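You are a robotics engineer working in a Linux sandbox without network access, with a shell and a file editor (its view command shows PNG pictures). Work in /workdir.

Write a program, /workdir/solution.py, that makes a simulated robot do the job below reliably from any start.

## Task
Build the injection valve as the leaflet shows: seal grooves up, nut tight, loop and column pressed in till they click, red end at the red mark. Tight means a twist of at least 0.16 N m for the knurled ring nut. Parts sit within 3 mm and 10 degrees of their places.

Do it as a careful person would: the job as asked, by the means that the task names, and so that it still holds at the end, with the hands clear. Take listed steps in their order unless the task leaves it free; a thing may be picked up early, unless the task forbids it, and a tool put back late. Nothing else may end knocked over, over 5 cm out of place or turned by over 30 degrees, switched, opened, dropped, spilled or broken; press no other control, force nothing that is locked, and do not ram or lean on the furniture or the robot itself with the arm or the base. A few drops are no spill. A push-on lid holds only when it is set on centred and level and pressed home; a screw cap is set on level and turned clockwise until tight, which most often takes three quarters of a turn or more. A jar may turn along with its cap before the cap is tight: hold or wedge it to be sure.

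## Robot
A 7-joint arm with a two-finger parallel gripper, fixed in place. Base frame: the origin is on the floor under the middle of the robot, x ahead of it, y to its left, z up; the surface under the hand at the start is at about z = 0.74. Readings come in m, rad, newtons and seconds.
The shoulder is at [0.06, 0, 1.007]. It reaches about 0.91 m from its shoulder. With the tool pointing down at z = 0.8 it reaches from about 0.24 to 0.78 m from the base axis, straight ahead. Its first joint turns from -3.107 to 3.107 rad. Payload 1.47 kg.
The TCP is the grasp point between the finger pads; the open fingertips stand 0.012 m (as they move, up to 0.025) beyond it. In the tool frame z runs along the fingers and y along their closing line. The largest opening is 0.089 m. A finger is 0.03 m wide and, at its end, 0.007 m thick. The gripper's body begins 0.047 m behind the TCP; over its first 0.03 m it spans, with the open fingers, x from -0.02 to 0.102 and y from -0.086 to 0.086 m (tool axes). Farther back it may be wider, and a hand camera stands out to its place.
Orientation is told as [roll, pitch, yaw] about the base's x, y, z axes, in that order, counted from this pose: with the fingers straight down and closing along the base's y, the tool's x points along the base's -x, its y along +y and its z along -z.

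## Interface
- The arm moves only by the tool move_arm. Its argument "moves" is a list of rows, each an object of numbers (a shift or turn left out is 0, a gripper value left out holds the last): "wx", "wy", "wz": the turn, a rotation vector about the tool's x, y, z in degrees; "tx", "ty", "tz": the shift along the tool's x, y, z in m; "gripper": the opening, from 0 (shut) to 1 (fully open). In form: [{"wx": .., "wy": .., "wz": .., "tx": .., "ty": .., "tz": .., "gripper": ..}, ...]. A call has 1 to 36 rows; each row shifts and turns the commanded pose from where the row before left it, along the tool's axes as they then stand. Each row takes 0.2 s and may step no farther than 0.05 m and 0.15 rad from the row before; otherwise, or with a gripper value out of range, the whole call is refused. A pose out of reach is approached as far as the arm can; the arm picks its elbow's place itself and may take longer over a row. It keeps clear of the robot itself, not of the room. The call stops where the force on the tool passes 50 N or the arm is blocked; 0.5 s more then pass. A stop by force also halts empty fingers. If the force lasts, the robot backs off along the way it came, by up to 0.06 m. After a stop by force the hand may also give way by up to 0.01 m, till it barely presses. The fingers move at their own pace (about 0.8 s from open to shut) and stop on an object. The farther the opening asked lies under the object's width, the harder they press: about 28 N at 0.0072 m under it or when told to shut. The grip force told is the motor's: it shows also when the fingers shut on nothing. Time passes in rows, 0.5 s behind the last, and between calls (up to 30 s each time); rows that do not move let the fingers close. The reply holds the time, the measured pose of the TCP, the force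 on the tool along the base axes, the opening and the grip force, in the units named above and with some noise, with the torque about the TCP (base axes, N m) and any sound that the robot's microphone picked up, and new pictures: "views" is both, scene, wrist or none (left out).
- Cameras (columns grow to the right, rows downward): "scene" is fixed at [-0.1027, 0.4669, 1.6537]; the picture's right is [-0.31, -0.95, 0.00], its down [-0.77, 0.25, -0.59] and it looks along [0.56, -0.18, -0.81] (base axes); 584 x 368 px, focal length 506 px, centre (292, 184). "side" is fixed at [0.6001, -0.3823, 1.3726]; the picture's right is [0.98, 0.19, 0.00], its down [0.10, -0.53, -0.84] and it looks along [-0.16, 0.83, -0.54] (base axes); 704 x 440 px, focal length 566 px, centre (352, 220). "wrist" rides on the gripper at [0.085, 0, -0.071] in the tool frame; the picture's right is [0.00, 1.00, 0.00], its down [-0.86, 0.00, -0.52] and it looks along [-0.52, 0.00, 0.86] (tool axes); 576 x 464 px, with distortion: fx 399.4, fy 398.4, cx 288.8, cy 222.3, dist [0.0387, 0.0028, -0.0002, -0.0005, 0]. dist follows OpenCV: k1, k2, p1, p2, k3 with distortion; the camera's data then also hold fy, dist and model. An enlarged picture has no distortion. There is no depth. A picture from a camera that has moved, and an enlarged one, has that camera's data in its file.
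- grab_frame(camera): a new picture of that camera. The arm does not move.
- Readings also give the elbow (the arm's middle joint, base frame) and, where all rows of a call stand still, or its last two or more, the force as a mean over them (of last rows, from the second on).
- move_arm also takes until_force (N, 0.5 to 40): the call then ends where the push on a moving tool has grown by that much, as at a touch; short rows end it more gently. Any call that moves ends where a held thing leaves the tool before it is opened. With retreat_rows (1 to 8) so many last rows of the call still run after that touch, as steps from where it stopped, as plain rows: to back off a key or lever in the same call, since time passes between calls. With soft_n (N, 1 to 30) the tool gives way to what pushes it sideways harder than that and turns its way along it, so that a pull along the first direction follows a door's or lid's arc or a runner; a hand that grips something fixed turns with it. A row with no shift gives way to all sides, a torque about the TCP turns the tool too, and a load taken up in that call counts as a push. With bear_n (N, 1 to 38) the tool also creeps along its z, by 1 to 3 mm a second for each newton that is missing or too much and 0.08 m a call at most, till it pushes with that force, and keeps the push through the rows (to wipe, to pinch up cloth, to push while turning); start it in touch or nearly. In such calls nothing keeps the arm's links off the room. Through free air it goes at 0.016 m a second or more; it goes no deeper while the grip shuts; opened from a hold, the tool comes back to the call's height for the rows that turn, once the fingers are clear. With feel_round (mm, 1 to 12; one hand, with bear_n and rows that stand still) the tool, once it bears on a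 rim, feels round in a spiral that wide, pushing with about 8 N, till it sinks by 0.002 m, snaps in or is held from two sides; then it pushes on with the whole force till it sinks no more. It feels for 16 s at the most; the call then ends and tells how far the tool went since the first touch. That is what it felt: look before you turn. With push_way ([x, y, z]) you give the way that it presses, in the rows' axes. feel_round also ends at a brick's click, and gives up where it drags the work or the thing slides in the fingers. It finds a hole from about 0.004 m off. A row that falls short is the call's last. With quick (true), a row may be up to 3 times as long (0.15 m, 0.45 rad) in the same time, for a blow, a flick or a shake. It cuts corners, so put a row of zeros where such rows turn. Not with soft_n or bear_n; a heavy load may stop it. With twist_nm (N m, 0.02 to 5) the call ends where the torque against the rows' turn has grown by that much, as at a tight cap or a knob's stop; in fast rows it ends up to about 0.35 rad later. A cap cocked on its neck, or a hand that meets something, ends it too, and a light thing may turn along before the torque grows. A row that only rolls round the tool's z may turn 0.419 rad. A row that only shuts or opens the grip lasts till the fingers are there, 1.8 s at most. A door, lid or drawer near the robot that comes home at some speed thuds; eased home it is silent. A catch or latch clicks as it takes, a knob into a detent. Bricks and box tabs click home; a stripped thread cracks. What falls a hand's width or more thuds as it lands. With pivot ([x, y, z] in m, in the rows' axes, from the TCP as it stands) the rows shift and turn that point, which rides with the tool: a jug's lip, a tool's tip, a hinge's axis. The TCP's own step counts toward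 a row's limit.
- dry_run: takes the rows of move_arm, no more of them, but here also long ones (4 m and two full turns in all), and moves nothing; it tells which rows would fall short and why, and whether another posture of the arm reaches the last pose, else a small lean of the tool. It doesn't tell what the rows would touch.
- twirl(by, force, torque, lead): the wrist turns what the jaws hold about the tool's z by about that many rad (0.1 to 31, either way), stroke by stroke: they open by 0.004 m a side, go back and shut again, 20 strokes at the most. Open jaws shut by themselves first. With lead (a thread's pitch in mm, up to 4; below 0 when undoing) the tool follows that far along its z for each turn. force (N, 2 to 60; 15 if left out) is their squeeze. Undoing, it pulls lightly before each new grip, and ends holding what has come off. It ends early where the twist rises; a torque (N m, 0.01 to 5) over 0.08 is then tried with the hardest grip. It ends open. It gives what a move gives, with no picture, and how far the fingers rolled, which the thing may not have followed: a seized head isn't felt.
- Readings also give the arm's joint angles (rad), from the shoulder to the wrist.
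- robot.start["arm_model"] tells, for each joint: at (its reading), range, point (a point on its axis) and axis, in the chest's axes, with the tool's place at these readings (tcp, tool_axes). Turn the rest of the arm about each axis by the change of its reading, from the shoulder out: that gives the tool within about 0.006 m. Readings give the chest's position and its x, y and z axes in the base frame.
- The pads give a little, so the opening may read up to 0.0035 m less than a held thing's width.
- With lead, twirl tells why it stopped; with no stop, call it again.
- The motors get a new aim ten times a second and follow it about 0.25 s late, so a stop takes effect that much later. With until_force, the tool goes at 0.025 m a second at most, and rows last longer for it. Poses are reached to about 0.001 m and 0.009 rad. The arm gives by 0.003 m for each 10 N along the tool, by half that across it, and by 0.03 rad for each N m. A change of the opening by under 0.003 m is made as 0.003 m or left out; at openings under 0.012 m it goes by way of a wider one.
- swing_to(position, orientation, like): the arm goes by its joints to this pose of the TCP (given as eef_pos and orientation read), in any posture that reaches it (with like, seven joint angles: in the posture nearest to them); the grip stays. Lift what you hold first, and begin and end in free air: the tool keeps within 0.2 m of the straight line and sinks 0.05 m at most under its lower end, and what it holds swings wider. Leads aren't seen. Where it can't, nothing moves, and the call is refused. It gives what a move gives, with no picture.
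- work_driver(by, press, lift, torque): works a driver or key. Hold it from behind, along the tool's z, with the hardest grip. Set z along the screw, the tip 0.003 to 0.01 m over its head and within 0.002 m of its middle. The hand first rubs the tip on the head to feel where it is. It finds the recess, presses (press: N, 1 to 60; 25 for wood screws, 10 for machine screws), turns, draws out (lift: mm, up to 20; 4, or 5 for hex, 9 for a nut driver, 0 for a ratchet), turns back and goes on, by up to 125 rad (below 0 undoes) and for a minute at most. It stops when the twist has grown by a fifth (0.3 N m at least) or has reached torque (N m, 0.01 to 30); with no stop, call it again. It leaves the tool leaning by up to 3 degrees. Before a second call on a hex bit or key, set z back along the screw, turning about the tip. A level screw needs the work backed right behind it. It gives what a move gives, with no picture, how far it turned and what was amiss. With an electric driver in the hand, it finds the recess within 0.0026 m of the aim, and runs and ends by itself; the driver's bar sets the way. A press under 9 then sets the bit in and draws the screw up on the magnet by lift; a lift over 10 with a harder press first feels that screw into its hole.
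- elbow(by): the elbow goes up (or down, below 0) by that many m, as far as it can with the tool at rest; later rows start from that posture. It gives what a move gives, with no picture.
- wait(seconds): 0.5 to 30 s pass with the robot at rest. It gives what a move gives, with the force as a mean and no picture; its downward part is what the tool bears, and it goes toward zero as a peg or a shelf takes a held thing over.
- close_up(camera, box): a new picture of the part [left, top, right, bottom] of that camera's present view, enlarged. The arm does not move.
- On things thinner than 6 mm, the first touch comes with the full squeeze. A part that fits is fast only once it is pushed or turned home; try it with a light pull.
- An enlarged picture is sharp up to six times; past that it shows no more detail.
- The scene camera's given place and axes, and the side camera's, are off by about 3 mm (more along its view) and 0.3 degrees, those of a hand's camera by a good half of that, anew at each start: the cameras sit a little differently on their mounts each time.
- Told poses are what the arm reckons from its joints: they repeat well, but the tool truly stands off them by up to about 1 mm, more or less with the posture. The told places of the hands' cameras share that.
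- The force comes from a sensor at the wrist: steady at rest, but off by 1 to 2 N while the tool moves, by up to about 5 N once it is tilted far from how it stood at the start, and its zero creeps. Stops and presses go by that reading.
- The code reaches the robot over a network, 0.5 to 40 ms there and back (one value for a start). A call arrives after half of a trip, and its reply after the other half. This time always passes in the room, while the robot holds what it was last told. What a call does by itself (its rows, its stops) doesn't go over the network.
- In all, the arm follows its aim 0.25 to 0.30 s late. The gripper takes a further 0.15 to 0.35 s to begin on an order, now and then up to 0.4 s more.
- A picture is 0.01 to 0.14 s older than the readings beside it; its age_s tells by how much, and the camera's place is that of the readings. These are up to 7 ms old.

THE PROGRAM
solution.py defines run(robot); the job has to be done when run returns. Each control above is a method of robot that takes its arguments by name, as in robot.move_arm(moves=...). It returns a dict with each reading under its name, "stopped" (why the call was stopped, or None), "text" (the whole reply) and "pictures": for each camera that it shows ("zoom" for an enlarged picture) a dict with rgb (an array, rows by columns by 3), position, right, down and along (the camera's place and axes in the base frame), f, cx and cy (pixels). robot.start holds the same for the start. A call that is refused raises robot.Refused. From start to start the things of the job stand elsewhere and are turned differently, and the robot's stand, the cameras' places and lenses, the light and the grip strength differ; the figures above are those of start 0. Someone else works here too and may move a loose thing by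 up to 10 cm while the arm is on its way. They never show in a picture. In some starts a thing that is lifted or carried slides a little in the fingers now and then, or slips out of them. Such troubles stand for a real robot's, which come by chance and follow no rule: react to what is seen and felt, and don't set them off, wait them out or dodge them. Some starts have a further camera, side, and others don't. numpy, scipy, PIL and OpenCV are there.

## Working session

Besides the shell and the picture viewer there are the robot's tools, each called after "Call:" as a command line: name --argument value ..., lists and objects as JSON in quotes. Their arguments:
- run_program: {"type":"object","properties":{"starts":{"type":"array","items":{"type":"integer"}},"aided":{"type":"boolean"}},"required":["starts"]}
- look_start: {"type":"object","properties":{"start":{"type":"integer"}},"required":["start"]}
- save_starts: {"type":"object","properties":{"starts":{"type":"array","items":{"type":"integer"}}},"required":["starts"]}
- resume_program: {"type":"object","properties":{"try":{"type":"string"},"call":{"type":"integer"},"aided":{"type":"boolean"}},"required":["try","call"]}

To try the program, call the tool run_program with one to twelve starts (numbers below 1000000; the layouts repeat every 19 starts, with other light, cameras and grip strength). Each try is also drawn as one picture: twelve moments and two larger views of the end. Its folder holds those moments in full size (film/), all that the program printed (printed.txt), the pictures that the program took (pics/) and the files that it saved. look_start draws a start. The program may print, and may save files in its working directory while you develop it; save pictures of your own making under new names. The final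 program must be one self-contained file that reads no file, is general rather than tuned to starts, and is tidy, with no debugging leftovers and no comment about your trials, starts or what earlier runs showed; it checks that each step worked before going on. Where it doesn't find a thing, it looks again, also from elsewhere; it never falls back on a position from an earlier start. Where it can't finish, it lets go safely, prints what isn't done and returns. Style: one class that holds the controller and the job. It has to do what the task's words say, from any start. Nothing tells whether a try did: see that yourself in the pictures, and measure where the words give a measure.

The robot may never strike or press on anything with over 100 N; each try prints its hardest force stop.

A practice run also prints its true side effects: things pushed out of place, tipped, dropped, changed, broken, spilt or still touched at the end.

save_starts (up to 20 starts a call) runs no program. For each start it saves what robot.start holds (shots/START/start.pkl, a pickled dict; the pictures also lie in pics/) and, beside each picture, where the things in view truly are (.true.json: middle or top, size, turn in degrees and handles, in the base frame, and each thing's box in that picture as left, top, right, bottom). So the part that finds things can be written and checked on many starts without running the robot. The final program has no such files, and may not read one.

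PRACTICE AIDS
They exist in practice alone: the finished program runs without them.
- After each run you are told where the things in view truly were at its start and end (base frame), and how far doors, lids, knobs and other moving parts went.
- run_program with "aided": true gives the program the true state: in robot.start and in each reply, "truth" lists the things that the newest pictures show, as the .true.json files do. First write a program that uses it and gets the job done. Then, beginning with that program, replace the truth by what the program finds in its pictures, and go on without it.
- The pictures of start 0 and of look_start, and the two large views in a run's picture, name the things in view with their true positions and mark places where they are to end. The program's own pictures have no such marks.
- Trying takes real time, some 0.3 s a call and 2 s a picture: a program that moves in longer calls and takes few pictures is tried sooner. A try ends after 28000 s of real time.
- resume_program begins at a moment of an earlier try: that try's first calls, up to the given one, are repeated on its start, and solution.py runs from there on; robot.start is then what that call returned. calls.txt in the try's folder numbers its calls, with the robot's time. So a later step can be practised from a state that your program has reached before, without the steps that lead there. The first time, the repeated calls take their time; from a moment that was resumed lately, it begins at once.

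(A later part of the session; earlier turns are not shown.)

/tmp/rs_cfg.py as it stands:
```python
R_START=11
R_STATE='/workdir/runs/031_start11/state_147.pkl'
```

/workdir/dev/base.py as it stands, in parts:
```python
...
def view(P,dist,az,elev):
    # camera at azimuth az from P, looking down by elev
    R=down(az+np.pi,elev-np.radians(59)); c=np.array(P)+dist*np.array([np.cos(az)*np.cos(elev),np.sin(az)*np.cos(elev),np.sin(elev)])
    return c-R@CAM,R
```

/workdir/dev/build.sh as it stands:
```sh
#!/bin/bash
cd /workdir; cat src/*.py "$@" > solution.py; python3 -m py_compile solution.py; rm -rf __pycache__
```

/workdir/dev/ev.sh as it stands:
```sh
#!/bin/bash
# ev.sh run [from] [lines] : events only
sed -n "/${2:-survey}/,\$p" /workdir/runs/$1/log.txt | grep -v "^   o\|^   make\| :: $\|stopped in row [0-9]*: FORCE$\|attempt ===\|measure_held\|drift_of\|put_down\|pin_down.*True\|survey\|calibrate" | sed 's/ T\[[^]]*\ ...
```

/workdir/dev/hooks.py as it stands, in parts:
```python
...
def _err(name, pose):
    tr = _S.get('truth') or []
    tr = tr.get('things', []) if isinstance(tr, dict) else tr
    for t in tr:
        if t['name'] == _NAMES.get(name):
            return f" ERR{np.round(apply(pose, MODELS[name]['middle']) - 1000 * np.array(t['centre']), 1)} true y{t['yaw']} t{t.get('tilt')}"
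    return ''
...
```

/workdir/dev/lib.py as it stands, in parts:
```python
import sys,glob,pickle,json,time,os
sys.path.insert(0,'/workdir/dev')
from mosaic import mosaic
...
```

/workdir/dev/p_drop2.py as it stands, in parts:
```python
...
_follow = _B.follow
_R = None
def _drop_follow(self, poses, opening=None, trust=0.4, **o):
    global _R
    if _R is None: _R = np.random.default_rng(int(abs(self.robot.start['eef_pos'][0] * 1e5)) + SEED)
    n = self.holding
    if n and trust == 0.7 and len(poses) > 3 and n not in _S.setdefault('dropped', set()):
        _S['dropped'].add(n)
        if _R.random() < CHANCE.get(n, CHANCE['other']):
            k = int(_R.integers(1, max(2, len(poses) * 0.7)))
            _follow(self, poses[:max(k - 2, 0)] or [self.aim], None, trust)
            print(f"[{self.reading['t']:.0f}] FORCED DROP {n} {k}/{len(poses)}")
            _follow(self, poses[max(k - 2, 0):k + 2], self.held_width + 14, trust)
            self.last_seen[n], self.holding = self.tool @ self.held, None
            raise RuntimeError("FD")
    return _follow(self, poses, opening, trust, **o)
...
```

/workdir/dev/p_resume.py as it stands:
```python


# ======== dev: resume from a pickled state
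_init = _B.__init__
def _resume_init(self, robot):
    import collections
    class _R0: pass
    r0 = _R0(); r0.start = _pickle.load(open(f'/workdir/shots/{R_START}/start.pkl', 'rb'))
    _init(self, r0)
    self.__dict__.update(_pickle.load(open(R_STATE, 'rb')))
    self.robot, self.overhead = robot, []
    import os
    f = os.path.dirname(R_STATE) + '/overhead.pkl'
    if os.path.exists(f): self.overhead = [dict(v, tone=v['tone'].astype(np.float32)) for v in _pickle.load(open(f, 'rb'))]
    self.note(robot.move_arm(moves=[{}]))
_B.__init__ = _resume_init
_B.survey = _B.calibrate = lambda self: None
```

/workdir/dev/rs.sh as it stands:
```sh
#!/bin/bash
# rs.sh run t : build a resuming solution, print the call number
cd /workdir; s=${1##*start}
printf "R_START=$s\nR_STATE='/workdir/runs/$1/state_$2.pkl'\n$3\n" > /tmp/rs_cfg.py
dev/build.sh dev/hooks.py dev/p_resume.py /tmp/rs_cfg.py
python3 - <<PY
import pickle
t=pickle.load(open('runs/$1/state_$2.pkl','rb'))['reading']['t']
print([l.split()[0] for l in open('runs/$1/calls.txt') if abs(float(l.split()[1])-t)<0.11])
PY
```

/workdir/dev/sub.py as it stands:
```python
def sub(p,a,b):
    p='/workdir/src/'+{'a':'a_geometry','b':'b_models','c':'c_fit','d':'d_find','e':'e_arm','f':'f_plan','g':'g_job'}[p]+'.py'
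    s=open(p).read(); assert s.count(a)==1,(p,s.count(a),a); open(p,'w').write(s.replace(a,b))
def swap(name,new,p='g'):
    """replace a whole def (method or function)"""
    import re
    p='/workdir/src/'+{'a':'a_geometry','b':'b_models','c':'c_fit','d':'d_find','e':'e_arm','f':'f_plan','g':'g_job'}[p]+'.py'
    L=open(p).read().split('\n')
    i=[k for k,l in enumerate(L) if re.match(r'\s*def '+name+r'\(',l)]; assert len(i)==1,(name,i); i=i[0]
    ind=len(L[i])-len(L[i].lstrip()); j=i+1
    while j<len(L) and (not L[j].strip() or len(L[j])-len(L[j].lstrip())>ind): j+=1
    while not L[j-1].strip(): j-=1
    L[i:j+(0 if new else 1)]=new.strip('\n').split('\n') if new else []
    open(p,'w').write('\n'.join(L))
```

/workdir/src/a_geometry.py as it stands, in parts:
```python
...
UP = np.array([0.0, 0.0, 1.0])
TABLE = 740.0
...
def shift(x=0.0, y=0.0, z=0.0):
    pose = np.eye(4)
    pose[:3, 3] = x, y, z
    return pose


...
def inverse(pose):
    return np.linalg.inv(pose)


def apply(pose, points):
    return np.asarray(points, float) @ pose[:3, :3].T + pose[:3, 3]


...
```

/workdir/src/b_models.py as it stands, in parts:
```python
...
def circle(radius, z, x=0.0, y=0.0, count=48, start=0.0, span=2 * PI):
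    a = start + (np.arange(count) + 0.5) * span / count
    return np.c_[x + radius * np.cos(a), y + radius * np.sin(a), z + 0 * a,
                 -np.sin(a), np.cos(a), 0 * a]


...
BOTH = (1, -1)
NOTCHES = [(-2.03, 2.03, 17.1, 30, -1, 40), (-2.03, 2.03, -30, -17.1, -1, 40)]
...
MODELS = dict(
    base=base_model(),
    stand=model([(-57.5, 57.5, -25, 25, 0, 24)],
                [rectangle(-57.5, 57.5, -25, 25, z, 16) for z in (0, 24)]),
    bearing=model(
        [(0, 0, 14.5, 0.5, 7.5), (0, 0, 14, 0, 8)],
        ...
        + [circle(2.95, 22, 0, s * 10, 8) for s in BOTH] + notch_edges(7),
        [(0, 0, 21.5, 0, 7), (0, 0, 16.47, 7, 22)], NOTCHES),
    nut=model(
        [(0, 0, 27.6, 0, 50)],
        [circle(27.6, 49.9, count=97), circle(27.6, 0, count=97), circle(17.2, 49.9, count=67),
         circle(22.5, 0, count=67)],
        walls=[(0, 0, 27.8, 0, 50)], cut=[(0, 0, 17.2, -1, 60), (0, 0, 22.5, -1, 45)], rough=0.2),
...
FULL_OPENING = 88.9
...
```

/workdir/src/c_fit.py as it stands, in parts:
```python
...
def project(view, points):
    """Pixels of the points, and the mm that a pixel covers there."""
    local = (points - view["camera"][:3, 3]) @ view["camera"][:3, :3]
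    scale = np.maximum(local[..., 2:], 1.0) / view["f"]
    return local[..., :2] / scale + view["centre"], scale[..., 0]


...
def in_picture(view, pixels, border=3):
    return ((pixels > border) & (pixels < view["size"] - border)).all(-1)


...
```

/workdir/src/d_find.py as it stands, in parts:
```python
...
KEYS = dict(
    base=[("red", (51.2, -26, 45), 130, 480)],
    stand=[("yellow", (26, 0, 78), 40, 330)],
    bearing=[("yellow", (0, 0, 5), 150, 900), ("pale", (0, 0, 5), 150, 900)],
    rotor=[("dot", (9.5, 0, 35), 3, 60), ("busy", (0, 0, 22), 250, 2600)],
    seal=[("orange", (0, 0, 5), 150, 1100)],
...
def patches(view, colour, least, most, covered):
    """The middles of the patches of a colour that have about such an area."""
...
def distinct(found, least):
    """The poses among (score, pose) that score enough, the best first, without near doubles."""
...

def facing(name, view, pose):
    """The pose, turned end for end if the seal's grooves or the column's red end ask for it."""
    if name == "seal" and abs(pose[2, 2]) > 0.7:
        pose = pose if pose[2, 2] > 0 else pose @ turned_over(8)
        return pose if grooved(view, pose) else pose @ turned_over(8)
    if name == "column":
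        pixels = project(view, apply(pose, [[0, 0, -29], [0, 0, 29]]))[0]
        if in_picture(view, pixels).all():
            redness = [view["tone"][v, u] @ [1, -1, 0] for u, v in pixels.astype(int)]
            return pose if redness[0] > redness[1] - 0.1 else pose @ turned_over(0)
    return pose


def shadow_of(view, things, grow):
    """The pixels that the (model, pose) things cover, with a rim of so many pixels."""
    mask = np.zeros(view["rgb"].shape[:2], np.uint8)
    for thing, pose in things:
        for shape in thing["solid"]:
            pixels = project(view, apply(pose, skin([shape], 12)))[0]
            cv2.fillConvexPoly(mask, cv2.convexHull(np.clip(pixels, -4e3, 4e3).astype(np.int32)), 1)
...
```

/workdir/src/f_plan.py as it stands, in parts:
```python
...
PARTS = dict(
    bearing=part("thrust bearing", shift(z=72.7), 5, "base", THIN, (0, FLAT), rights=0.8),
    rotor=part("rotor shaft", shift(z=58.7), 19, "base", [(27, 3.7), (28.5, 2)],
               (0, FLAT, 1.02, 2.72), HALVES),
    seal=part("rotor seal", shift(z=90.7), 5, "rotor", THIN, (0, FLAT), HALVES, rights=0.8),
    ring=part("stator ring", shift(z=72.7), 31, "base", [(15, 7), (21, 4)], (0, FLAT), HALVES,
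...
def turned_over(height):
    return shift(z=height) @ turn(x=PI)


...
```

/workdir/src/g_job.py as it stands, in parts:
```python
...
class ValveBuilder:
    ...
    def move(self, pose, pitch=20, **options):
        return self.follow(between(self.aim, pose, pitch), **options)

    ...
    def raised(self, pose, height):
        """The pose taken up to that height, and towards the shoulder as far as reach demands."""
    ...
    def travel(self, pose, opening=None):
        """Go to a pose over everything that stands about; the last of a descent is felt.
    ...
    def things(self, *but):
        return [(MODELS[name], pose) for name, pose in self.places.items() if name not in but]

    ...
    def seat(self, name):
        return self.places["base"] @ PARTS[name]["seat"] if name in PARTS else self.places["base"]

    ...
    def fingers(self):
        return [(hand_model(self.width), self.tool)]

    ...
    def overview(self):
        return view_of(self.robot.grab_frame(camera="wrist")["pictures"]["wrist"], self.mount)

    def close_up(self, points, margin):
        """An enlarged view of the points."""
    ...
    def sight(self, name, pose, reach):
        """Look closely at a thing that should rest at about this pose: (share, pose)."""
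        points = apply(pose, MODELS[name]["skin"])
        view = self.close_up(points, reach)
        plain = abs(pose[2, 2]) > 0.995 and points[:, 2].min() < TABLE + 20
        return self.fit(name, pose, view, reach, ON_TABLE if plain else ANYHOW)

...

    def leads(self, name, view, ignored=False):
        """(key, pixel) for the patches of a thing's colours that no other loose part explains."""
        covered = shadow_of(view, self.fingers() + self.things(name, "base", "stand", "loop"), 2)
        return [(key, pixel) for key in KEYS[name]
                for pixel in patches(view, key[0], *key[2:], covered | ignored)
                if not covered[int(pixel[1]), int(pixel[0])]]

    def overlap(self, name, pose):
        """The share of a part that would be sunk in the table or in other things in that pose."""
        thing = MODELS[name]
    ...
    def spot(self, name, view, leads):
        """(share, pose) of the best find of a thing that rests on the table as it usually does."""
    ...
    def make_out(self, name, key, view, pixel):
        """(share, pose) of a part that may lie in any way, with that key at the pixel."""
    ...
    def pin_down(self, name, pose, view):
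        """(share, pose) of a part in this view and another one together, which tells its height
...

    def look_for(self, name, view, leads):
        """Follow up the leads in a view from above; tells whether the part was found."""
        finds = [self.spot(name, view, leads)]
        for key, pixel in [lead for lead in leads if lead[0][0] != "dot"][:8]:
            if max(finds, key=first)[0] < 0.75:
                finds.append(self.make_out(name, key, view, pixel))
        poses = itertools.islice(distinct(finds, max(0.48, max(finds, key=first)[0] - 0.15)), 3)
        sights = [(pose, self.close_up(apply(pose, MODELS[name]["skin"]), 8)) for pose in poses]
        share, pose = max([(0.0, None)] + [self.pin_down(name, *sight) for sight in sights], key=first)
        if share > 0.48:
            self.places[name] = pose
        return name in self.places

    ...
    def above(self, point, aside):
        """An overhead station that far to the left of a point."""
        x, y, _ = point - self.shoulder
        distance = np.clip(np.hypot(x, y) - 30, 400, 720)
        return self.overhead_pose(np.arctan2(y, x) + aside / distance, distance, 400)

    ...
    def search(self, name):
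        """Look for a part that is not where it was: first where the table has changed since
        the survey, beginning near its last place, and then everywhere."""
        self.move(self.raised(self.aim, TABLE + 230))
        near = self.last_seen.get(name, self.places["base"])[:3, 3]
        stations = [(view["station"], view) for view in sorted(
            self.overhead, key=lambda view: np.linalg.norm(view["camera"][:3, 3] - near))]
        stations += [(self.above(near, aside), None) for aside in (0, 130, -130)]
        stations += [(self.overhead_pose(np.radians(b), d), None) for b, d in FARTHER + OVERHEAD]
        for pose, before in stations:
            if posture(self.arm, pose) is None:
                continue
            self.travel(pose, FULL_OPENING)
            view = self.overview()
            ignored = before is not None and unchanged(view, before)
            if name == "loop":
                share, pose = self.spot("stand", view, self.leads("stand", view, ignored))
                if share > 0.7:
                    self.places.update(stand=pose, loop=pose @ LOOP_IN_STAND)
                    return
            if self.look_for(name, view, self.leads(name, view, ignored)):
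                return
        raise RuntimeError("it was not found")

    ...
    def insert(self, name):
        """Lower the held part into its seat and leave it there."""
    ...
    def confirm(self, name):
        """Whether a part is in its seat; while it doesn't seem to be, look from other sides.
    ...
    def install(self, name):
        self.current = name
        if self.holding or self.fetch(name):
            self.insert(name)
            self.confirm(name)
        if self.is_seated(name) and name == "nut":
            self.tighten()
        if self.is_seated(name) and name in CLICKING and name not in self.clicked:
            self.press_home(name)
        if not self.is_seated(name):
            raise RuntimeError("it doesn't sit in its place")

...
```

View /tmp/m.png

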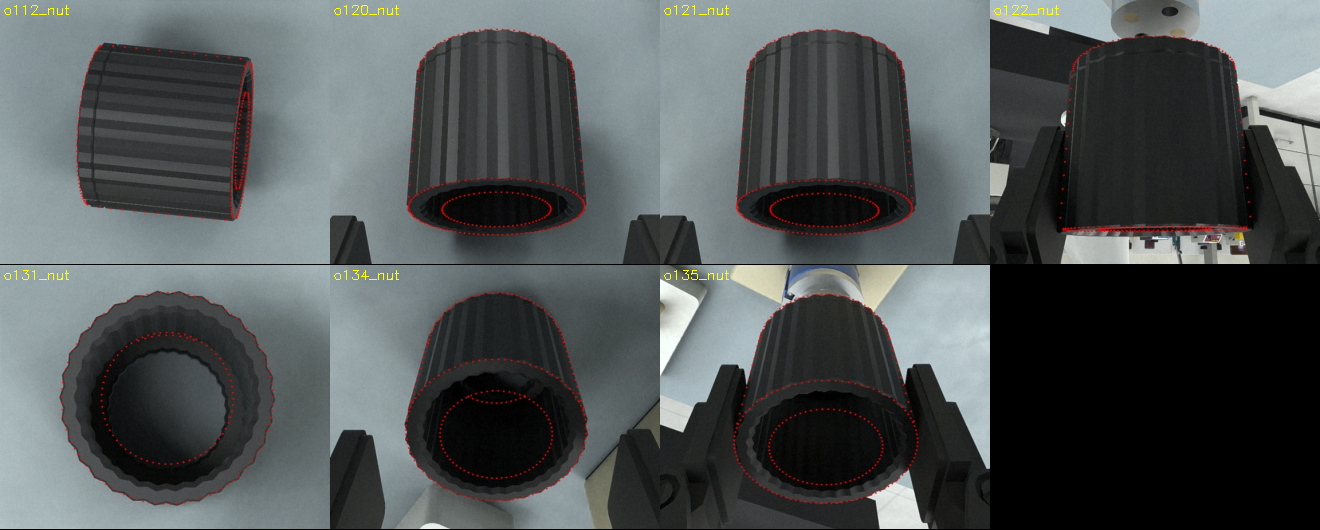

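```bash
cd /workdir && cat > /tmp/e14.py <<'EOF'
import sys; sys.path.insert(0,'/workdir/dev')
from sub import *
swap('grooved','''
def ring_tones(view, pose, radii, height):
    """The red tones that the view shows along circles round a thing's axis."""
    rings = np.stack([circle(radius, height)[:, :3] for radius in radii])
    pixels = project(view, apply(pose, rings))[0] - 0.5
    return cv2.remap(view["tone"], pixels.astype(np.float32), None, cv2.INTER_LINEAR)[..., 0]


def grooved(view, pose):
    """Whether the face of a seal that is uppermost in this pose shows the dark grooves."""
    tones = ring_tones(view, pose, np.arange(3.5, 7, 0.25), 8)
    return (tones.min(0) < 0.85 * np.percentile(tones, 80)).mean() > 0.2


def wide_open(view, pose, height):
    """Whether that end of a nut shows the wide bore, and not the flange of its top."""
    inner, rim = ring_tones(view, pose, (20, 25), height)
    return np.median(inner / np.maximum(rim, 0.01)) < 0.86
''','d')
swap('facing','''
def facing(name, view, pose):
    """The pose, turned end for end if the seal's grooves, the nut's bore or the column's red
    end ask for it."""
    if name == "seal" and abs(pose[2, 2]) > 0.7:
        pose = pose if pose[2, 2] > 0 else pose @ turned_over(8)
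        return pose if grooved(view, pose) else pose @ turned_over(8)
    if name == "nut":
        eye = apply(inverse(pose), view["camera"][:3, 3]) - 25 * UP
        if abs(eye[2]) - 25 > 0.25 * np.linalg.norm(eye):
            top = eye[2] > 0
            return pose @ turned_over(50) if wide_open(view, pose, 50 * top) == top else pose
    if name == "column":
        pixels = project(view, apply(pose, [[0, 0, -29], [0, 0, 29]]))[0]
        if in_picture(view, pixels).all():
            redness = [view["tone"][v, u] @ [1, -1, 0] for u, v in pixels.astype(int)]
            return pose if redness[0] > redness[1] - 0.1 else pose @ turned_over(0)
    return pose
''','d')
sub('b','''         circle(22.5, 0, count=67)],''','''         circle(17.2, 45, count=67), circle(22.5, 0, count=67)],''')
EOF
python3 /tmp/e14.py; cat >> dev/hooks.py <<'EOF'
_wide_open = wide_open
def wide_open(view, pose, height):
    inner, rim = ring_tones(view, pose, (20, 25), height)
    print(f"   BORE {np.median(inner / np.maximum(rim, 0.01)):.2f} rim {np.median(rim):.2f} h{height} up{pose[2,2]:.1f}" + _err('nut', pose))
    return _wide_open(view, pose, height)
EOF
ls runs/036_start11/state_*; grep -c . runs/036_start11/calls.txt; cp runs/036_start11/state_*.pkl /tmp/ 2>/dev/null; dev/rs.sh 036_start11 $(ls runs/036_start11/state_3[67]*.pkl | tail -1 | sed 's/.*state_//; s/.pkl//')
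```

```text
runs/036_start11/state_1002.pkl
runs/036_start11/state_1110.pkl
runs/036_start11/state_1124.pkl
runs/036_start11/state_1127.pkl
runs/036_start11/state_148.pkl
runs/036_start11/state_271.pkl
runs/036_start11/state_299.pkl
runs/036_start11/state_330.pkl
runs/036_start11/state_354.pkl
runs/036_start11/state_370.pkl
runs/036_start11/state_498.pkl
runs/036_start11/state_512.pkl
runs/036_start11/state_623.pkl
runs/036_start11/state_637.pkl
runs/036_start11/state_744.pkl
runs/036_start11/state_758.pkl
runs/036_start11/state_867.pkl
runs/036_start11/state_880.pkl
runs/036_start11/state_989.pkl
629
['245']
```

```bash
cd /workdir && python3 - <<'EOF'
import sys; sys.path.insert(0,'/workdir/dev')
from sub import *
sub('b','''         circle(17.2, 45, count=67), circle(22.5, 0, count=67)],''','''         circle(22.5, 0, count=67)],''')
EOF
dev/rs.sh 036_start11 370
```

```text
['245']
```

Call:
resume_program --try "036_start11" --call 245 --aided true

```text
start 11: the program ran to its end; ended at 719 s after 271 calls; force stops 0; side effects: none; picture: runs/037_start11/film.png
truly, at the start (base frame, m): thrust bearing middle [0.451, 0.272, 0.744], turned 88.0 degrees; rotor shaft middle [0.725, 0.309, 0.759], turned 16.0 degrees; rotor seal middle [0.372, 0.049, 0.744], turned 25.0 degrees; stator ring middle [0.357, 0.179, 0.753], turned 11.0 degrees; stator middle [0.547, 0.055, 0.751], turned -45.0 degrees; waste vial middle [0.538, 0.388, 0.764], turned -63.0 degrees; knurled ring nut middle [0.74, 0.053, 0.765], turned 31.0 degrees; sample loop middle [0.386, 0.248, 0.788], turned -3.0 degrees; trap column middle [0.606, 0.292, 0.747], turned 82.0 degrees; valve parts stand middle [0.362, 0.25, 0.752], turned -3.0 degrees
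truly, at the end (base frame, m): thrust bearing middle [0.495, 0.16, 0.817], turned 116.0 degrees; rotor seal middle [0.494, 0.16, 0.835], turned 1.0 degrees; stator ring middle [0.494, 0.16, 0.826], turned 0.0 degrees; stator middle [0.495, 0.16, 0.85], turned 0.0 degrees; waste vial middle [0.538, 0.388, 0.764], turned -63.0 degrees; knurled ring nut middle [0.495, 0.16, 0.832], turned 68.0 degrees; sample loop middle [0.386, 0.248, 0.788], turned -3.0 degrees; trap column middle [0.606, 0.292, 0.747], turned 82.0 degrees; yellow stopcock middle [0.866, 0.145, 0.775], turned 0.0 degrees; blue sorbent cartridge middle [0.866, 0.193, 0.777], turned 0.0 degrees; blue stopcock middle [0.91, 0.145, 0.775], turned 0.0 degrees; blue fraction tube middle [0.866, 0.237, 0.789], turned 0.0 degrees; yellow sorbent cartridge middle [0.91, 0.193, 0.777], turned 0.0 degrees; red stopcock middle [0.954, 0.145, 0.775], turned 0.0 degrees; red fraction tube middle [0.91, 0.237, 0.789], turned 0.0 degrees
install nut: it was not found | install nut: it was not found | install nut: it was not found | install nut: it was not found | install nut: it was not found | install nut: it was not found | install nut: it was not found | Not fitted: ring nut, sample loop, trap column, waste vial
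```

```bash
cd /workdir && grep "BORE\|search\|choose_grip\|^install" runs/037_start11/log.txt | cut -c1-110 | head -40; dev/rs.sh 036_start11 512
```

```text
install nut: it was not found
install nut: it was not found
   BORE 0.00 rim 0.00 h0 up-0.2 ERR[ 90.8 157.1 -58.9] true y68.0 t0
install nut: it was not found
   BORE 0.00 rim 0.00 h0 up-0.1 ERR[ 92.5 161.9 -59.4] true y68.0 t0
install nut: it was not found
install nut: it was not found
   BORE 0.00 rim 0.00 h0 up-0.1 ERR[ 93.2 163.5 -59.4] true y68.0 t0
install nut: it was not found
   BORE 0.00 rim 0.00 h0 up-0.1 ERR[ 93.3 162.4 -59.1] true y68.0 t0
install nut: it was not found
['313']
```

```bash
cd /workdir && sed -n '119,122p;243,247p' runs/036_start11/calls.txt; echo; sed -n '1,2p;243,248p' runs/037_start11/calls.txt; head -8 runs/037_start11/log.txt | cut -c1-200; grep -B3 -A1 "install nut: it slipped" runs/036_start11/log.txt | cut -c1-200
```

```text
119 145.6 s move_arm
120 147.1 s move_arm
121 147.8 s move_arm
122 148.9 s move_arm
243 366.1 s move_arm
244 367.4 s move_arm
245 369.9 s move_arm
246 371.4 s move_arm
247 375.8 s move_arm

1 3.7 s swing_to
2 3.7 s grab_frame
243 363.2 s move_arm
244 364.6 s move_arm
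245 369.7 s move_arm
246 370.4 s move_arm
247 371.4 s move_arm
248 374.2 s move_arm
[374]  F[ 0.  -0.1 -0.3] T[0.01, -0.03, 0.01] w88.4 tool [ 675.4   49.8 1035.3] y4.2 t31.2 :: heard: thud
   o1 nut 0.67 n105 [617.1 278.4 762.7] y-92.0 t74.2 d[0.2 0.3 0.3]
   o2 nut 0.00 n0 [527.6 230.8 769.7] y157.2 t78.2 d[0. 0. 0.]
   o3 nut 0.84 n116 [616.6 291.9 767.5] y-101.0 t70.6 d[0.9 0.8 1.3]
   o4 nut 0.91 n133 [613.6 287.7 760.7] y-101.9 t70.6 d[ 0.3 -0.1 -0.1]
   o5 nut 0.35 n30 [610.5 322.9 778.5] y-75.0 t78.1 d[-0.2  0.5  0.6]
   o6 nut 0.49 n25 [612.7 336.5 769.4] y-70.3 t90.0 d[-0.   0.3  1.7]
   o7 nut 0.35 n148 [621.5 273.4 775.2] y-90.8 t73.6 d[-1.5  0.9  0.1]
[354] choose_grip nut direct tilt 0>0 open 65 held [-0.   0.  47.8] y-90.0 t0.0
   o101 nut 0.93 n225 [740.9  54.5 740.2] y90.0 t0.0 d[0.1 0.  0.4]
[367]  F[-0.3 -0.1 -1.5] T[0.01, -0.04, 0.0] w54.8 part [ 246.2 -107.7    9.2] y89.7 t0.0 :: 
install nut: it slipped out of the fingers
[370 cpu1] attempt === ('nut',) False
```

```bash
cd /workdir && cat > /tmp/e15.py <<'EOF'
import sys; sys.path.insert(0,'/workdir/dev')
from sub import *
swap('leads','''
    def leads(self, name, view, ignored=False):
        """(key, pixel) for the patches of a thing's colours that no other loose part explains."""
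        loose = self.things(name, "base", "stand", "loop", *self.done)
        covered = shadow_of(view, self.fingers() + loose, 2)
        return [(key, pixel) for key in KEYS[name]
                for pixel in patches(view, key[0], *key[2:], covered | ignored)
                if not covered[int(pixel[1]), int(pixel[0])]]
''')
swap('look_for','''
    def adopt(self, name, finds):
        """Check the best of the (share, pose) finds from a second side; tells whether one held."""
        poses = itertools.islice(distinct(finds, max(0.48, max(finds, key=first)[0] - 0.15)), 3)
        sights = [(pose, self.close_up(apply(pose, MODELS[name]["skin"]), 8)) for pose in poses]
        share, pose = max([(0.0, None)] + [self.pin_down(name, *sight) for sight in sights],
                          key=first)
        if share > 0.48:
            self.places[name] = pose
        return name in self.places

    def look_for(self, name, view, leads):
        """Follow up the leads in a view from above; tells whether the part was found."""
        finds = [self.spot(name, view, leads)]
        for key, pixel in [lead for lead in leads if lead[0][0] != "dot"][:8]:
            if max(finds, key=first)[0] < 0.75:
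                finds.append(self.make_out(name, key, view, pixel))
        return self.adopt(name, finds)

    def look_on_seat(self, name):
        """Look for a part that may have fallen into its seat or onto it: whether it has."""
        poses = [shift(z=PARTS[name][height]) @ self.seat(name) for height in ("short", "entry")]
        self.travel(self.above(poses[0][:3, 3], 0), FULL_OPENING)
        view, key = self.overview(), KEYS[name][-1]
        cocked = self.make_out(name, key, view, project(view, apply(poses[1], key[1]))[0])
        return self.adopt(name, [cocked] + [self.sight(name, pose, 8) for pose in poses])
''')
sub('g','''        """Look for a part that is not where it was: first where the table has changed since
        the survey, beginning near its last place, and then everywhere."""
        self.move(self.raised(self.aim, TABLE + 230))
        near = self.last_seen.get(name, self.places["base"])[:3, 3]
''','''        """Look for a part that is not where it was: on its seat if it was lost near that, then
        where the table has changed since the survey, and then everywhere."""
        self.move(self.raised(self.aim, TABLE + 230))
        near = self.last_seen.get(name, self.places["base"])[:3, 3]
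        if np.linalg.norm(near[:2] - self.seat(name)[:2, 3]) < 45 and self.look_on_seat(name):
            return
''')
sub('g','''            self.insert(name)
            self.confirm(name)
''','''            self.insert(name)
        self.confirm(name)
''')
sub('b','''        [(0, 0, 21.5, 0, 7), (0, 0, 16.47, 7, 22)], NOTCHES),''','''        [(0, 0, 21.5, 0, 7), (0, 0, 16.47, 7, 22)],
        NOTCHES + [(s * 10, 0, 2.8, 14, 23) for s in BOTH]),''')
EOF
python3 /tmp/e15.py
python3 - <<'EOF'
p='/workdir/dev/p_drop2.py'; s=open(p).read()
s=s.replace("k = int(_R.integers(1, max(2, len(poses) * 0.7)))","k = len(poses) - int(_R.integers(0, 3)) if LATE else int(_R.integers(1, max(2, len(poses) * 0.7)))")
s=s.replace("            print(f\"[{self.reading['t']:.0f}] FORCED DROP","            if LATE: _follow(self, poses[max(k - 2, 0):k], None, trust); poses = poses[:k - 2] + [shift(*_R.normal(0, 1.5, 2)) @ poses[k - 1]] * 2\n            print(f\"[{self.reading['t']:.0f}] FORCED DROP")
s+="LATE = True\n"
open(p,'w').write(s)
EOF
sed -i 's/^CHANCE = .*/CHANCE = dict(other=0.7)/' dev/p_drop2.py; tail -22 dev/p_drop2.py | cut -c1-170; dev/build.sh dev/hooks.py dev/p_drop2.py
```

```text
# ======== dev: forced drops within the real build
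_follow = _B.follow
_R = None
def _drop_follow(self, poses, opening=None, trust=0.4, **o):
    global _R
    if _R is None: _R = np.random.default_rng(int(abs(self.robot.start['eef_pos'][0] * 1e5)) + SEED)
    n = self.holding
    if n and trust == 0.7 and len(poses) > 3 and n not in _S.setdefault('dropped', set()):
        _S['dropped'].add(n)
        if _R.random() < CHANCE.get(n, CHANCE['other']):
            k = len(poses) - int(_R.integers(0, 3)) if LATE else int(_R.integers(1, max(2, len(poses) * 0.7)))
            _follow(self, poses[:max(k - 2, 0)] or [self.aim], None, trust)
            if LATE: _follow(self, poses[max(k - 2, 0):k], None, trust); poses = poses[:k - 2] + [shift(*_R.normal(0, 1.5, 2)) @ poses[k - 1]] * 2
            print(f"[{self.reading['t']:.0f}] FORCED DROP {n} {k}/{len(poses)}")
            _follow(self, poses[max(k - 2, 0):k + 2], self.held_width + 14, trust)
            self.last_seen[n], self.holding = self.tool @ self.held, None
            raise RuntimeError("FD")
    return _follow(self, poses, opening, trust, **o)
_B.follow = _drop_follow
SEED = 3
CHANCE = dict(other=0.7)
LATE = True
```

Call:
run_program --starts '[9,12,15,16]' --aided true

```text
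start 9: the program ran to its end; ended at 1250 s after 858 calls; force stops 0; side effects: none; picture: runs/038_start9/film.png
truly, at the start (base frame, m): thrust bearing middle [0.4, 0.104, 0.744], turned -155.0 degrees; rotor shaft middle [0.652, 0.214, 0.759], turned -28.0 degrees; rotor seal middle [0.521, 0.326, 0.744], turned -56.0 degrees; stator ring middle [0.473, 0.206, 0.753], turned 46.0 degrees; stator middle [0.746, 0.05, 0.751], turned -102.0 degrees; waste vial middle [0.663, 0.115, 0.764], turned 134.0 degrees; knurled ring nut middle [0.382, -0.05, 0.765], turned -69.0 degrees; sample loop middle [0.738, 0.206, 0.788], turned -99.0 degrees; trap column middle [0.576, -0.07, 0.747], turned 126.0 degrees; yellow stopcock middle [0.544, -0.166, 0.775], turned -90.0 degrees; blue stopcock middle [0.544, -0.21, 0.775], turned -90.0 degrees; blue sorbent cartridge middle [0.593, -0.166, 0.777], turned -90.0 degrees; yellow sorbent cartridge middle [0.593, -0.21, 0.777], turned -90.0 degrees; red stopcock middle [0.544, -0.254, 0.775], turned -90.0 degrees; blue fraction tube middle [0.637, -0.166, 0.789], turned -90.0 degrees; red fraction tube middle [0.637, -0.21, 0.789], turned -90.0 degrees
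truly, at the end (base frame, m): thrust bearing middle [0.56, 0.205, 0.817], turned -128.0 degrees; rotor shaft middle [0.56, 0.205, 0.818], turned -91.0 degrees; rotor seal middle [0.56, 0.205, 0.835], turned -91.0 degrees; stator ring middle [0.56, 0.205, 0.826], turned -90.0 degrees; stator middle [0.768, 0.157, 0.761], turned -43.0 degrees; waste vial middle [0.808, 0.166, 0.751], turned 95.0 degrees; knurled ring nut middle [0.382, -0.05, 0.765], turned -69.0 degrees; sample loop middle [0.737, 0.206, 0.788], turned -99.0 degrees; trap column middle [0.576, -0.07, 0.747], turned 126.0 degrees; valve leaflet middle [0.938, 0.062, 0.873], turned -85.0 degrees; blue fraction tube middle [0.637, -0.166, 0.789], turned -90.0 degrees; vacuum gauge middle [0.681, -0.21, 0.788], turned -90.0 degrees; blue sorbent cartridge middle [0.593, -0.166, 0.777], turned -90.0 degrees; red fraction tube middle [0.637, -0.21, 0.789], turned -90.0 degrees; valve parts stand middle [0.741, 0.231, 0.752], turned -99.0 degrees; yellow stopcock middle [0.544, -0.166, 0.775], turned -90.0 degrees
install bearing: FD | install rotor: FD | install seal: FD | install stator: FD | install stator: it was not found | install stator: there is no way to get at it | install stator: it was not found | install stator: it was not found | install stator: it was not found | install stator: it was not found | Not fitted: stator, ring nut, sample loop, trap column, waste vial

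start 12: the program ran to its end; ended at 1168 s after 643 calls; force stops 0; side effects: none; picture: runs/038_start12/film.png
truly, at the start (base frame, m): thrust bearing middle [0.515, 0.385, 0.744], turned -7.0 degrees; rotor shaft middle [0.665, 0.329, 0.759], turned 67.0 degrees; rotor seal middle [0.413, 0.464, 0.744], turned -67.0 degrees; stator ring middle [0.643, 0.21, 0.753], turned -17.0 degrees; stator middle [0.718, 0.166, 0.751], turned 80.0 degrees; waste vial middle [0.481, 0.126, 0.764], turned -169.0 degrees; knurled ring nut middle [0.515, 0.024, 0.765], turned -91.0 degrees; sample loop middle [0.635, 0.412, 0.788], turned -115.0 degrees; trap column middle [0.654, 0.092, 0.747], turned -112.0 degrees
truly, at the end (base frame, m): thrust bearing middle [0.56, 0.305, 0.817], turned -71.0 degrees; rotor shaft middle [0.56, 0.305, 0.818], turned 90.0 degrees; rotor seal middle [0.56, 0.305, 0.835], turned 90.0 degrees; stator ring middle [0.56, 0.305, 0.826], turned -91.0 degrees; stator middle [0.56, 0.305, 0.85], turned 89.0 degrees; waste vial middle [0.584, 0.205, 0.809], turned 115.0 degrees; knurled ring nut middle [0.56, 0.305, 0.827], turned -15.0 degrees; sample loop middle [0.56, 0.305, 0.885], turned 89.0 degrees; trap column middle [0.534, 0.213, 0.797], turned -90.0 degrees; valve parts stand middle [0.644, 0.435, 0.752], turned -116.0 degrees
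install bearing: FD | install rotor: FD | install seal: it slipped out of the fingers | install ring: FD | install stator: FD | install nut: FD | install loop: FD | install column: FD | install vial: FD | The valve is built.

start 15: the program ran to its end; ended at 700 s after 389 calls; force stops 0; side effects: none; picture: runs/038_start15/film.png
truly, at the start (base frame, m): thrust bearing middle [0.587, 0.269, 0.744], turned 129.0 degrees; rotor shaft middle [0.397, 0.148, 0.759], turned -165.0 degrees; rotor seal middle [0.344, 0.167, 0.744], turned -119.0 degrees; stator ring middle [0.467, 0.019, 0.753], turned -35.0 degrees; stator middle [0.532, 0.341, 0.751], turned -61.0 degrees; waste vial middle [0.664, 0.113, 0.764], turned 94.0 degrees; knurled ring nut middle [0.757, 0.008, 0.765], turned 42.0 degrees; sample loop middle [0.402, 0.289, 0.788], turned -28.0 degrees; trap column middle [0.68, 0.251, 0.747], turned 113.0 degrees; valve parts stand middle [0.38, 0.301, 0.752], turned -28.0 degrees
truly, at the end (base frame, m): thrust bearing middle [0.495, 0.16, 0.817], turned 157.0 degrees; rotor shaft middle [0.495, 0.16, 0.818], turned -180.0 degrees; rotor seal middle [0.495, 0.159, 0.835], turned -180.0 degrees; stator ring middle [0.495, 0.16, 0.826], turned 0.0 degrees; stator middle [0.495, 0.16, 0.85], turned 0.0 degrees; waste vial middle [0.595, 0.184, 0.809], turned 105.0 degrees; knurled ring nut middle [0.495, 0.16, 0.827], turned 77.0 degrees; sample loop middle [0.495, 0.16, 0.885], turned 1.0 degrees; trap column middle [0.587, 0.134, 0.797], turned 0.0 degrees; valve parts stand middle [0.38, 0.301, 0.752], turned -28.0 degrees; valve leaflet middle [0.641, 0.518, 0.873], turned 6.0 degrees; blue fraction tube middle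 [0.866, 0.237, 0.789], turned 0.0 degrees; blue sorbent cartridge middle [0.866, 0.193, 0.777], turned 0.0 degrees; yellow stopcock middle [0.866, 0.145, 0.775], turned 0.0 degrees
truly, parts that move: centrifuge speed dial turns from 0 (shut) to 140 (open) degrees: 0 at the start, 0 to 0 on the way, 0 at the end
install bearing: FD | install rotor: FD | install seal: FD | install nut: FD | install loop: FD | install column: FD | install vial: FD | The valve is built.

start 16: the program ran to its end; ended at 563 s after 321 calls; force stops 0; side effects: none; picture: runs/038_start16/film.png
truly, at the start (base frame, m): thrust bearing middle [0.605, 0.021, 0.744], turned 24.0 degrees; rotor shaft middle [0.67, -0.08, 0.759], turned 113.0 degrees; rotor seal middle [0.373, 0.255, 0.744], turned -86.0 degrees; stator ring middle [0.7, 0.285, 0.753], turned -170.0 degrees; stator middle [0.718, 0.165, 0.751], turned 20.0 degrees; waste vial middle [0.533, -0.069, 0.764], turned 83.0 degrees; knurled ring nut middle [0.386, -0.158, 0.765], turned 159.0 degrees; sample loop middle [0.624, 0.213, 0.788], turned -78.0 degrees; trap column middle [0.489, -0.119, 0.747], turned -173.0 degrees; yellow stopcock middle [0.494, -0.216, 0.775], turned -90.0 degrees; blue sorbent cartridge middle [0.543, -0.216, 0.777], turned -90.0 degrees; blue fraction tube middle [0.587, -0.216, 0.789], turned -90.0 degrees; blue stopcock middle [0.494, -0.26, 0.775], turned -90.0 degrees; yellow sorbent cartridge middle [0.543, -0.26, 0.777], turned -90.0 degrees
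truly, at the end (base frame, m): thrust bearing middle [0.509, 0.155, 0.817], turned 59.0 degrees; rotor shaft middle [0.51, 0.155, 0.818], turned 89.0 degrees; rotor seal middle [0.51, 0.155, 0.835], turned -90.0 degrees; stator ring middle [0.51, 0.155, 0.826], turned -90.0 degrees; stator middle [0.51, 0.155, 0.85], turned 90.0 degrees; waste vial middle [0.535, 0.055, 0.809], turned 87.0 degrees; knurled ring nut middle [0.51, 0.155, 0.827], turned -131.0 degrees; sample loop middle [0.51, 0.155, 0.885], turned -90.0 degrees; trap column middle [0.484, 0.063, 0.797], turned -91.0 degrees; valve parts stand middle [0.619, 0.237, 0.752], turned -78.0 degrees; valve leaflet middle [0.906, 0.131, 0.873], turned -86.0 degrees
install bearing: FD | install seal: FD | install ring: FD | install stator: FD | install nut: FD | The valve is built.
```

```bash
cd /workdir; dev/ev.sh 038_start9 "FORCED DROP stator" 60 | grep -v "w0.0" | cut -c1-125 | head -32; echo; dev/ev.sh 038_start12 "survey" 400 | grep -v "w0.0\|pin_down\|inspect\|rolled\|FD$\|thud" | cut -c1-115 | head -60; cat runs/038_*/log.txt | grep BORE | awk '{print $2,$5,$6,$NF}' | sort | uniq -c | awk '{printf "%s %s %s %s; ", $2,$3,$4,$5}'
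```

```text
[290] FORCED DROP stator 15/15
install stator: FD
[306] pin_down stator 0.04 ERR[-254.8 53.5 40.4] true y-43.0 t36
[321] pin_down stator 0.00 ERR[-197. -231.5 -6. ] true y-43.0 t36
[325] pin_down stator 0.00 ERR[-247.1 12.8 25.1] true y-43.0 t36
[343] pin_down stator 0.40 ERR[103.9 89.2 30.1] true y-43.0 t36
[345] pin_down stator 0.27 ERR[153.7 99.2 2.7] true y-43.0 t36
[348] pin_down stator 0.22 ERR[-236.9 29.4 35.1] true y-43.0 t36
[360] pin_down stator 0.13 ERR[-242.2 46.3 60.7] true y-43.0 t36
[362] pin_down stator 0.00 ERR[-220. 98.9 -19.5] true y-43.0 t36
[378] pin_down stator 0.39 ERR[-75.3 336. 19.1] true y-43.0 t36
[405] swing True j[-0.9 0.1 -0. 1.9 0. 0.6 -0. ]
[406] pin_down stator 0.10 ERR[-186.9 -606.3 20.7] true y-43.0 t36
[408] pin_down stator 0.37 ERR[-147.4 -686.1 15.1] true y-43.0 t36
[411] pin_down stator 0.28 ERR[-157.8 -503. 17. ] true y-43.0 t36
[422] pin_down stator 0.00 ERR[-202.4 -227.6 -11. ] true y-43.0 t36
[425] pin_down stator 0.38 ERR[-151.4 -496.2 24. ] true y-43.0 t36
[436] swing True j[ 1.4 0.2 0.1 1.6 -0. 0.9 0. ]
[448] swing True j[-0.4 -0.5 -0. 2.5 -0. 0.6 0. ]
[449] pin_down stator 0.00 ERR[-195.9 -231.2 -9.3] true y-43.0 t36
[464] swing True j[ 0.8 -0.2 0. 2.2 0. 0.5 -0. ]
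[465] pin_down stator 0.26 ERR[-405.3 373.3 24.9] true y-43.0 t36
install stator: it was not found
[491] pin_down stator 0.31 ERR[-255.8 28.5 63.6] true y-43.0 t36
[500] pin_down stator 0.56 ERR[138.4 40.8 21.2] true y-43.0 t36
[500 cpu10] search stator [916.7 198.7 786. ] y-90.5 t69.9 up-0.3 ERR[138.4 40.8 21.2] true y-43.0 t36
[500 cpu15] grip stator NONE
install stator: there is no way to get at it
[542] pin_down stator 0.00 ERR[ 85.8 113.9 -14.2] true y-43.0 t36
[558] pin_down stator 0.00 ERR[-197. -231.2 -7.8] true y-43.0 t36
[562] pin_down stator 0.00 ERR[-246.7 26. 21.6] true y-43.0 t36
[568] pin_down stator 0.13 ERR[-260. 2.9 68.1] true y-43.0 t36

[86 cpu1] grip bearing direct tilt 0>0
[91] swing True j[ 0.7 0.4 -0. 1.3 0. 1.4 -0.9]
[107] FORCED DROP bearing 15/15
[117 cpu1] search bearing [560.6 303.9 811.6] y97.0 t0.0 up1.0 ERR[ 0.6 -1.1 -1.4] true y-71.0 t0
[117 cpu2] grip rotor direct tilt 0>0
[137] FORCED DROP rotor 14/14
[198 cpu30] search rotor [566.4 265.8 819.5] y36.7 t24.2 up-0.9 ERR[ 0.1 -1.2 -0.3] true y38.0 t156
[198 cpu10] grip rotor DETOUR [448. 293.5 754.5] y-30.0 t90.0 tilt 56>-10
[269 cpu14] search rotor [444.3 296.1 754. ] y-29.8 t90.0 up-0.0 ERR[ 0.1 -1. -1. ] true y-30.0 t90
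[269 cpu3] grip rotor direct tilt -40>50
[276] swing True j[ 0.5 -0.6 0. 2.6 0.7 0.6 2.1]
[311] grip seal direct tilt 0>0
install seal: it slipped out of the fingers
[336] search seal [488. 378.7 748. ] y165.4 t0.0 up-1.0 ERR[-0. -1.3 0. ] true y165.0 t180
[336 cpu22] grip seal DETOUR [430.7 389.3 755.2] y116.8 t84.3 tilt 64>-20
[399 cpu2] search seal [435.5 388.9 755.2] y-21.0 t90.0 up0.0 ERR[ 1.1 -1.9 0.2] true y159.0 t90
[399 cpu3] grip seal DETOUR [430.7 389.3 740. ] y3.3 t0.0 tilt -24>66
[439] swing True j[ 1. -0.7 0. 2.3 0. 0.9 0. ]
[443] search seal [429.4 387.9 739.6] y100.1 t0.0 up1.0 ERR[ 0.4 -1.1 -0.4] true y-80.0 t0
[443] grip seal direct tilt 0>0
[459] search seal [480.2 326. 739.7] y102.0 t0.0 up1.0 ERR[ 0.2 -1. -0.3] true y-78.0 t0
[459 cpu1] grip seal direct tilt 0>0
[491] grip ring direct tilt 0>-0
[496] swing True j[ 0.3 0.5 -0. 1.1 -0. 1.5 0.1]
[514] FORCED DROP ring 19/19
[530 cpu4] search ring [512.3 435.4 739.8] y14.5 t0.0 up1.0 ERR[ 0.3 -1.6 -0.2] true y-165.0 t0
[530] grip ring direct tilt -0>-0
[534] swing True j[ 0.7 0.6 0. 1.1 -0. 1.5 1.6]
[566] grip stator direct tilt 0>-0
[583] FORCED DROP stator 14/14
[608 cpu9] search stator [649.9 248.7 761.9] y145.7 t71.7 up-0.3 ERR[-0. -1.5 -0.6] true y146.0 t108
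[608 cpu2] grip stator DETOUR [430.7 389.3 753.8] y72.0 t40.1 tilt -8>60
[651] swing True j[ 1. -0.7 0. 2.4 0. 0.9 -0. ]
[656] search stator [433.7 391.3 739.9] y67.8 t0.0 up1.0 ERR[-0.3 -1.7 -0.1] true y68.0 t0
[656] grip stator direct tilt -0>0
[680] grip nut direct tilt 0>0
 BORE 1.01 rim 0.44 h50 up1.0 ERR[-0.1 -1.3 -0. ] true y-91.0 t0
[697] FORCED DROP nut 18/18
 BORE 0.98 rim 0.83 h50 up1.0 ERR[-45.1 50.3 68.4] true y-177.0 t90
 BORE 0.97 rim 0.83 h50 up1.0 ERR[-41.1 47.6 69.9] true y-177.0 t90
 BORE 1.00 rim 0.84 h50 up1.0 ERR[-34.7 51.6 20. ] true y-177.0 t90
 BORE 0.97 rim 0.81 h50 up1.0 ERR[-46.9 47.4 70.8] true y-177.0 t90
[712 cpu4] search nut [599.2 276.9 812.8] y3.5 t90.0 up-0.0 ERR[-0.3 -1. -0.1] true y-177.0 t90
[712 cpu2] grip nut direct tilt -56>34
 BORE 0.97 rim 0.31 h50 up0.0 ERR[-0.3 -0.3 -0.7] true y-177.0 t90
 BORE 0.98 rim 0.49 h50 up1.0 ERR[-0. -1. -1.2] true y-26.0 t0
[854] F[-1.2 -0.2 1.6] w55.6 tool [560. 304.9 849.2] y-86.3 t0.4 :: stopped in row 3: the torque grew by the amount
 BORE 1.00 rim 0.47 h50 up1.0 ERR[ 0.3 -1.3 -0.6] true y-15.0 t0
[857] grip loop direct tilt -0>0
[873] FORCED DROP loop 15/15
[889 cpu5] search loop [632.8 387.1 774.2] y32.7 t59.5 up-0.5 ERR[ 0.8 -1. -1.4] true y33.0 t120
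[889] grip loop DETOUR [539.1 33.2 745. ] y-109.0 t90.0 tilt 11>-23
[934] search loop [539.8 32.3 744.6] y-109.2 t90.0 up0.0 ERR[-0.3 -1.6 -0.4] true y-109.0 t91
[934] grip loop direct tilt -40>50
[970] swing True j[ 0.5 0.4 0. 1.4 -0. 1.4 0. ]
[986] press_home {'loop'} F[0.4 0.3 0.2] w44.9 tool [561.3 304.4 979.4] y29.5 t0.2
[986] grip column direct tilt 8>8
[1003] FORCED DROP column 12/12
[1015 cpu3] search column [534.1 214.6 796.9] y0.9 t90.0 up-0.0 ERR[ 0.1 -0.4 -0.1] true y-89.0 t105
[1015] grip column direct tilt 0>-0
0.58 h0 up-1.0 t0; 0.61 h0 up-1.0 t0; 0.95 h50 up1.0 t0; 0.96 h50 up0.9 t0; 0.96 h50 up1.0 t0; 0.97 h0 up-1.0 t0; 0.97 h50 up0.0 t90; 0.97 h50 up1.0 t0; 0.97 h50 up1.0 t90; 0.98 h50 up1.0 t0; 0.98 h50 up1.0 t90; 0.99 h50 up1.0 t0; 1.00 h50 up1.0 t0; 1.00 h50 up1.0 t90; 1.01 h50 up1.0 t0; 1.02 h50 up1.0 t0; 
```

```bash
cd /workdir && grep "BORE 0.[56]\|BORE 0.97 rim .* h0" runs/038_*/log.txt | cut -c1-120; awk '/FORCED DROP stator/{f=1} f{print}' runs/038_start9/log.txt | grep "^   o.*stator" | awk '{ s=$0; gsub(/[\[\]]/," ",s); split(s,a," "); if ((a[5]-768)^2+(a[6]-157)^2<900) print }' | cut -c1-90 | head -20
```

```text
runs/038_start15/log.txt:   BORE 0.58 rim 0.84 h0 up-1.0 ERR[-2.4 -2.  53.4] true y69.0 t0
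runs/038_start16/log.txt:   BORE 0.61 rim 0.86 h0 up-1.0 ERR[-3.6 -2.  53. ] true y-137.0 t0
runs/038_start16/log.txt:   BORE 0.97 rim 0.74 h0 up-1.0 ERR[-3.6  2.6 53.4] true y-137.0 t0
runs/038_start16/log.txt:   BORE 0.61 rim 0.86 h0 up-1.0 ERR[-3.6 -2.  52.9] true y-137.0 t0
```

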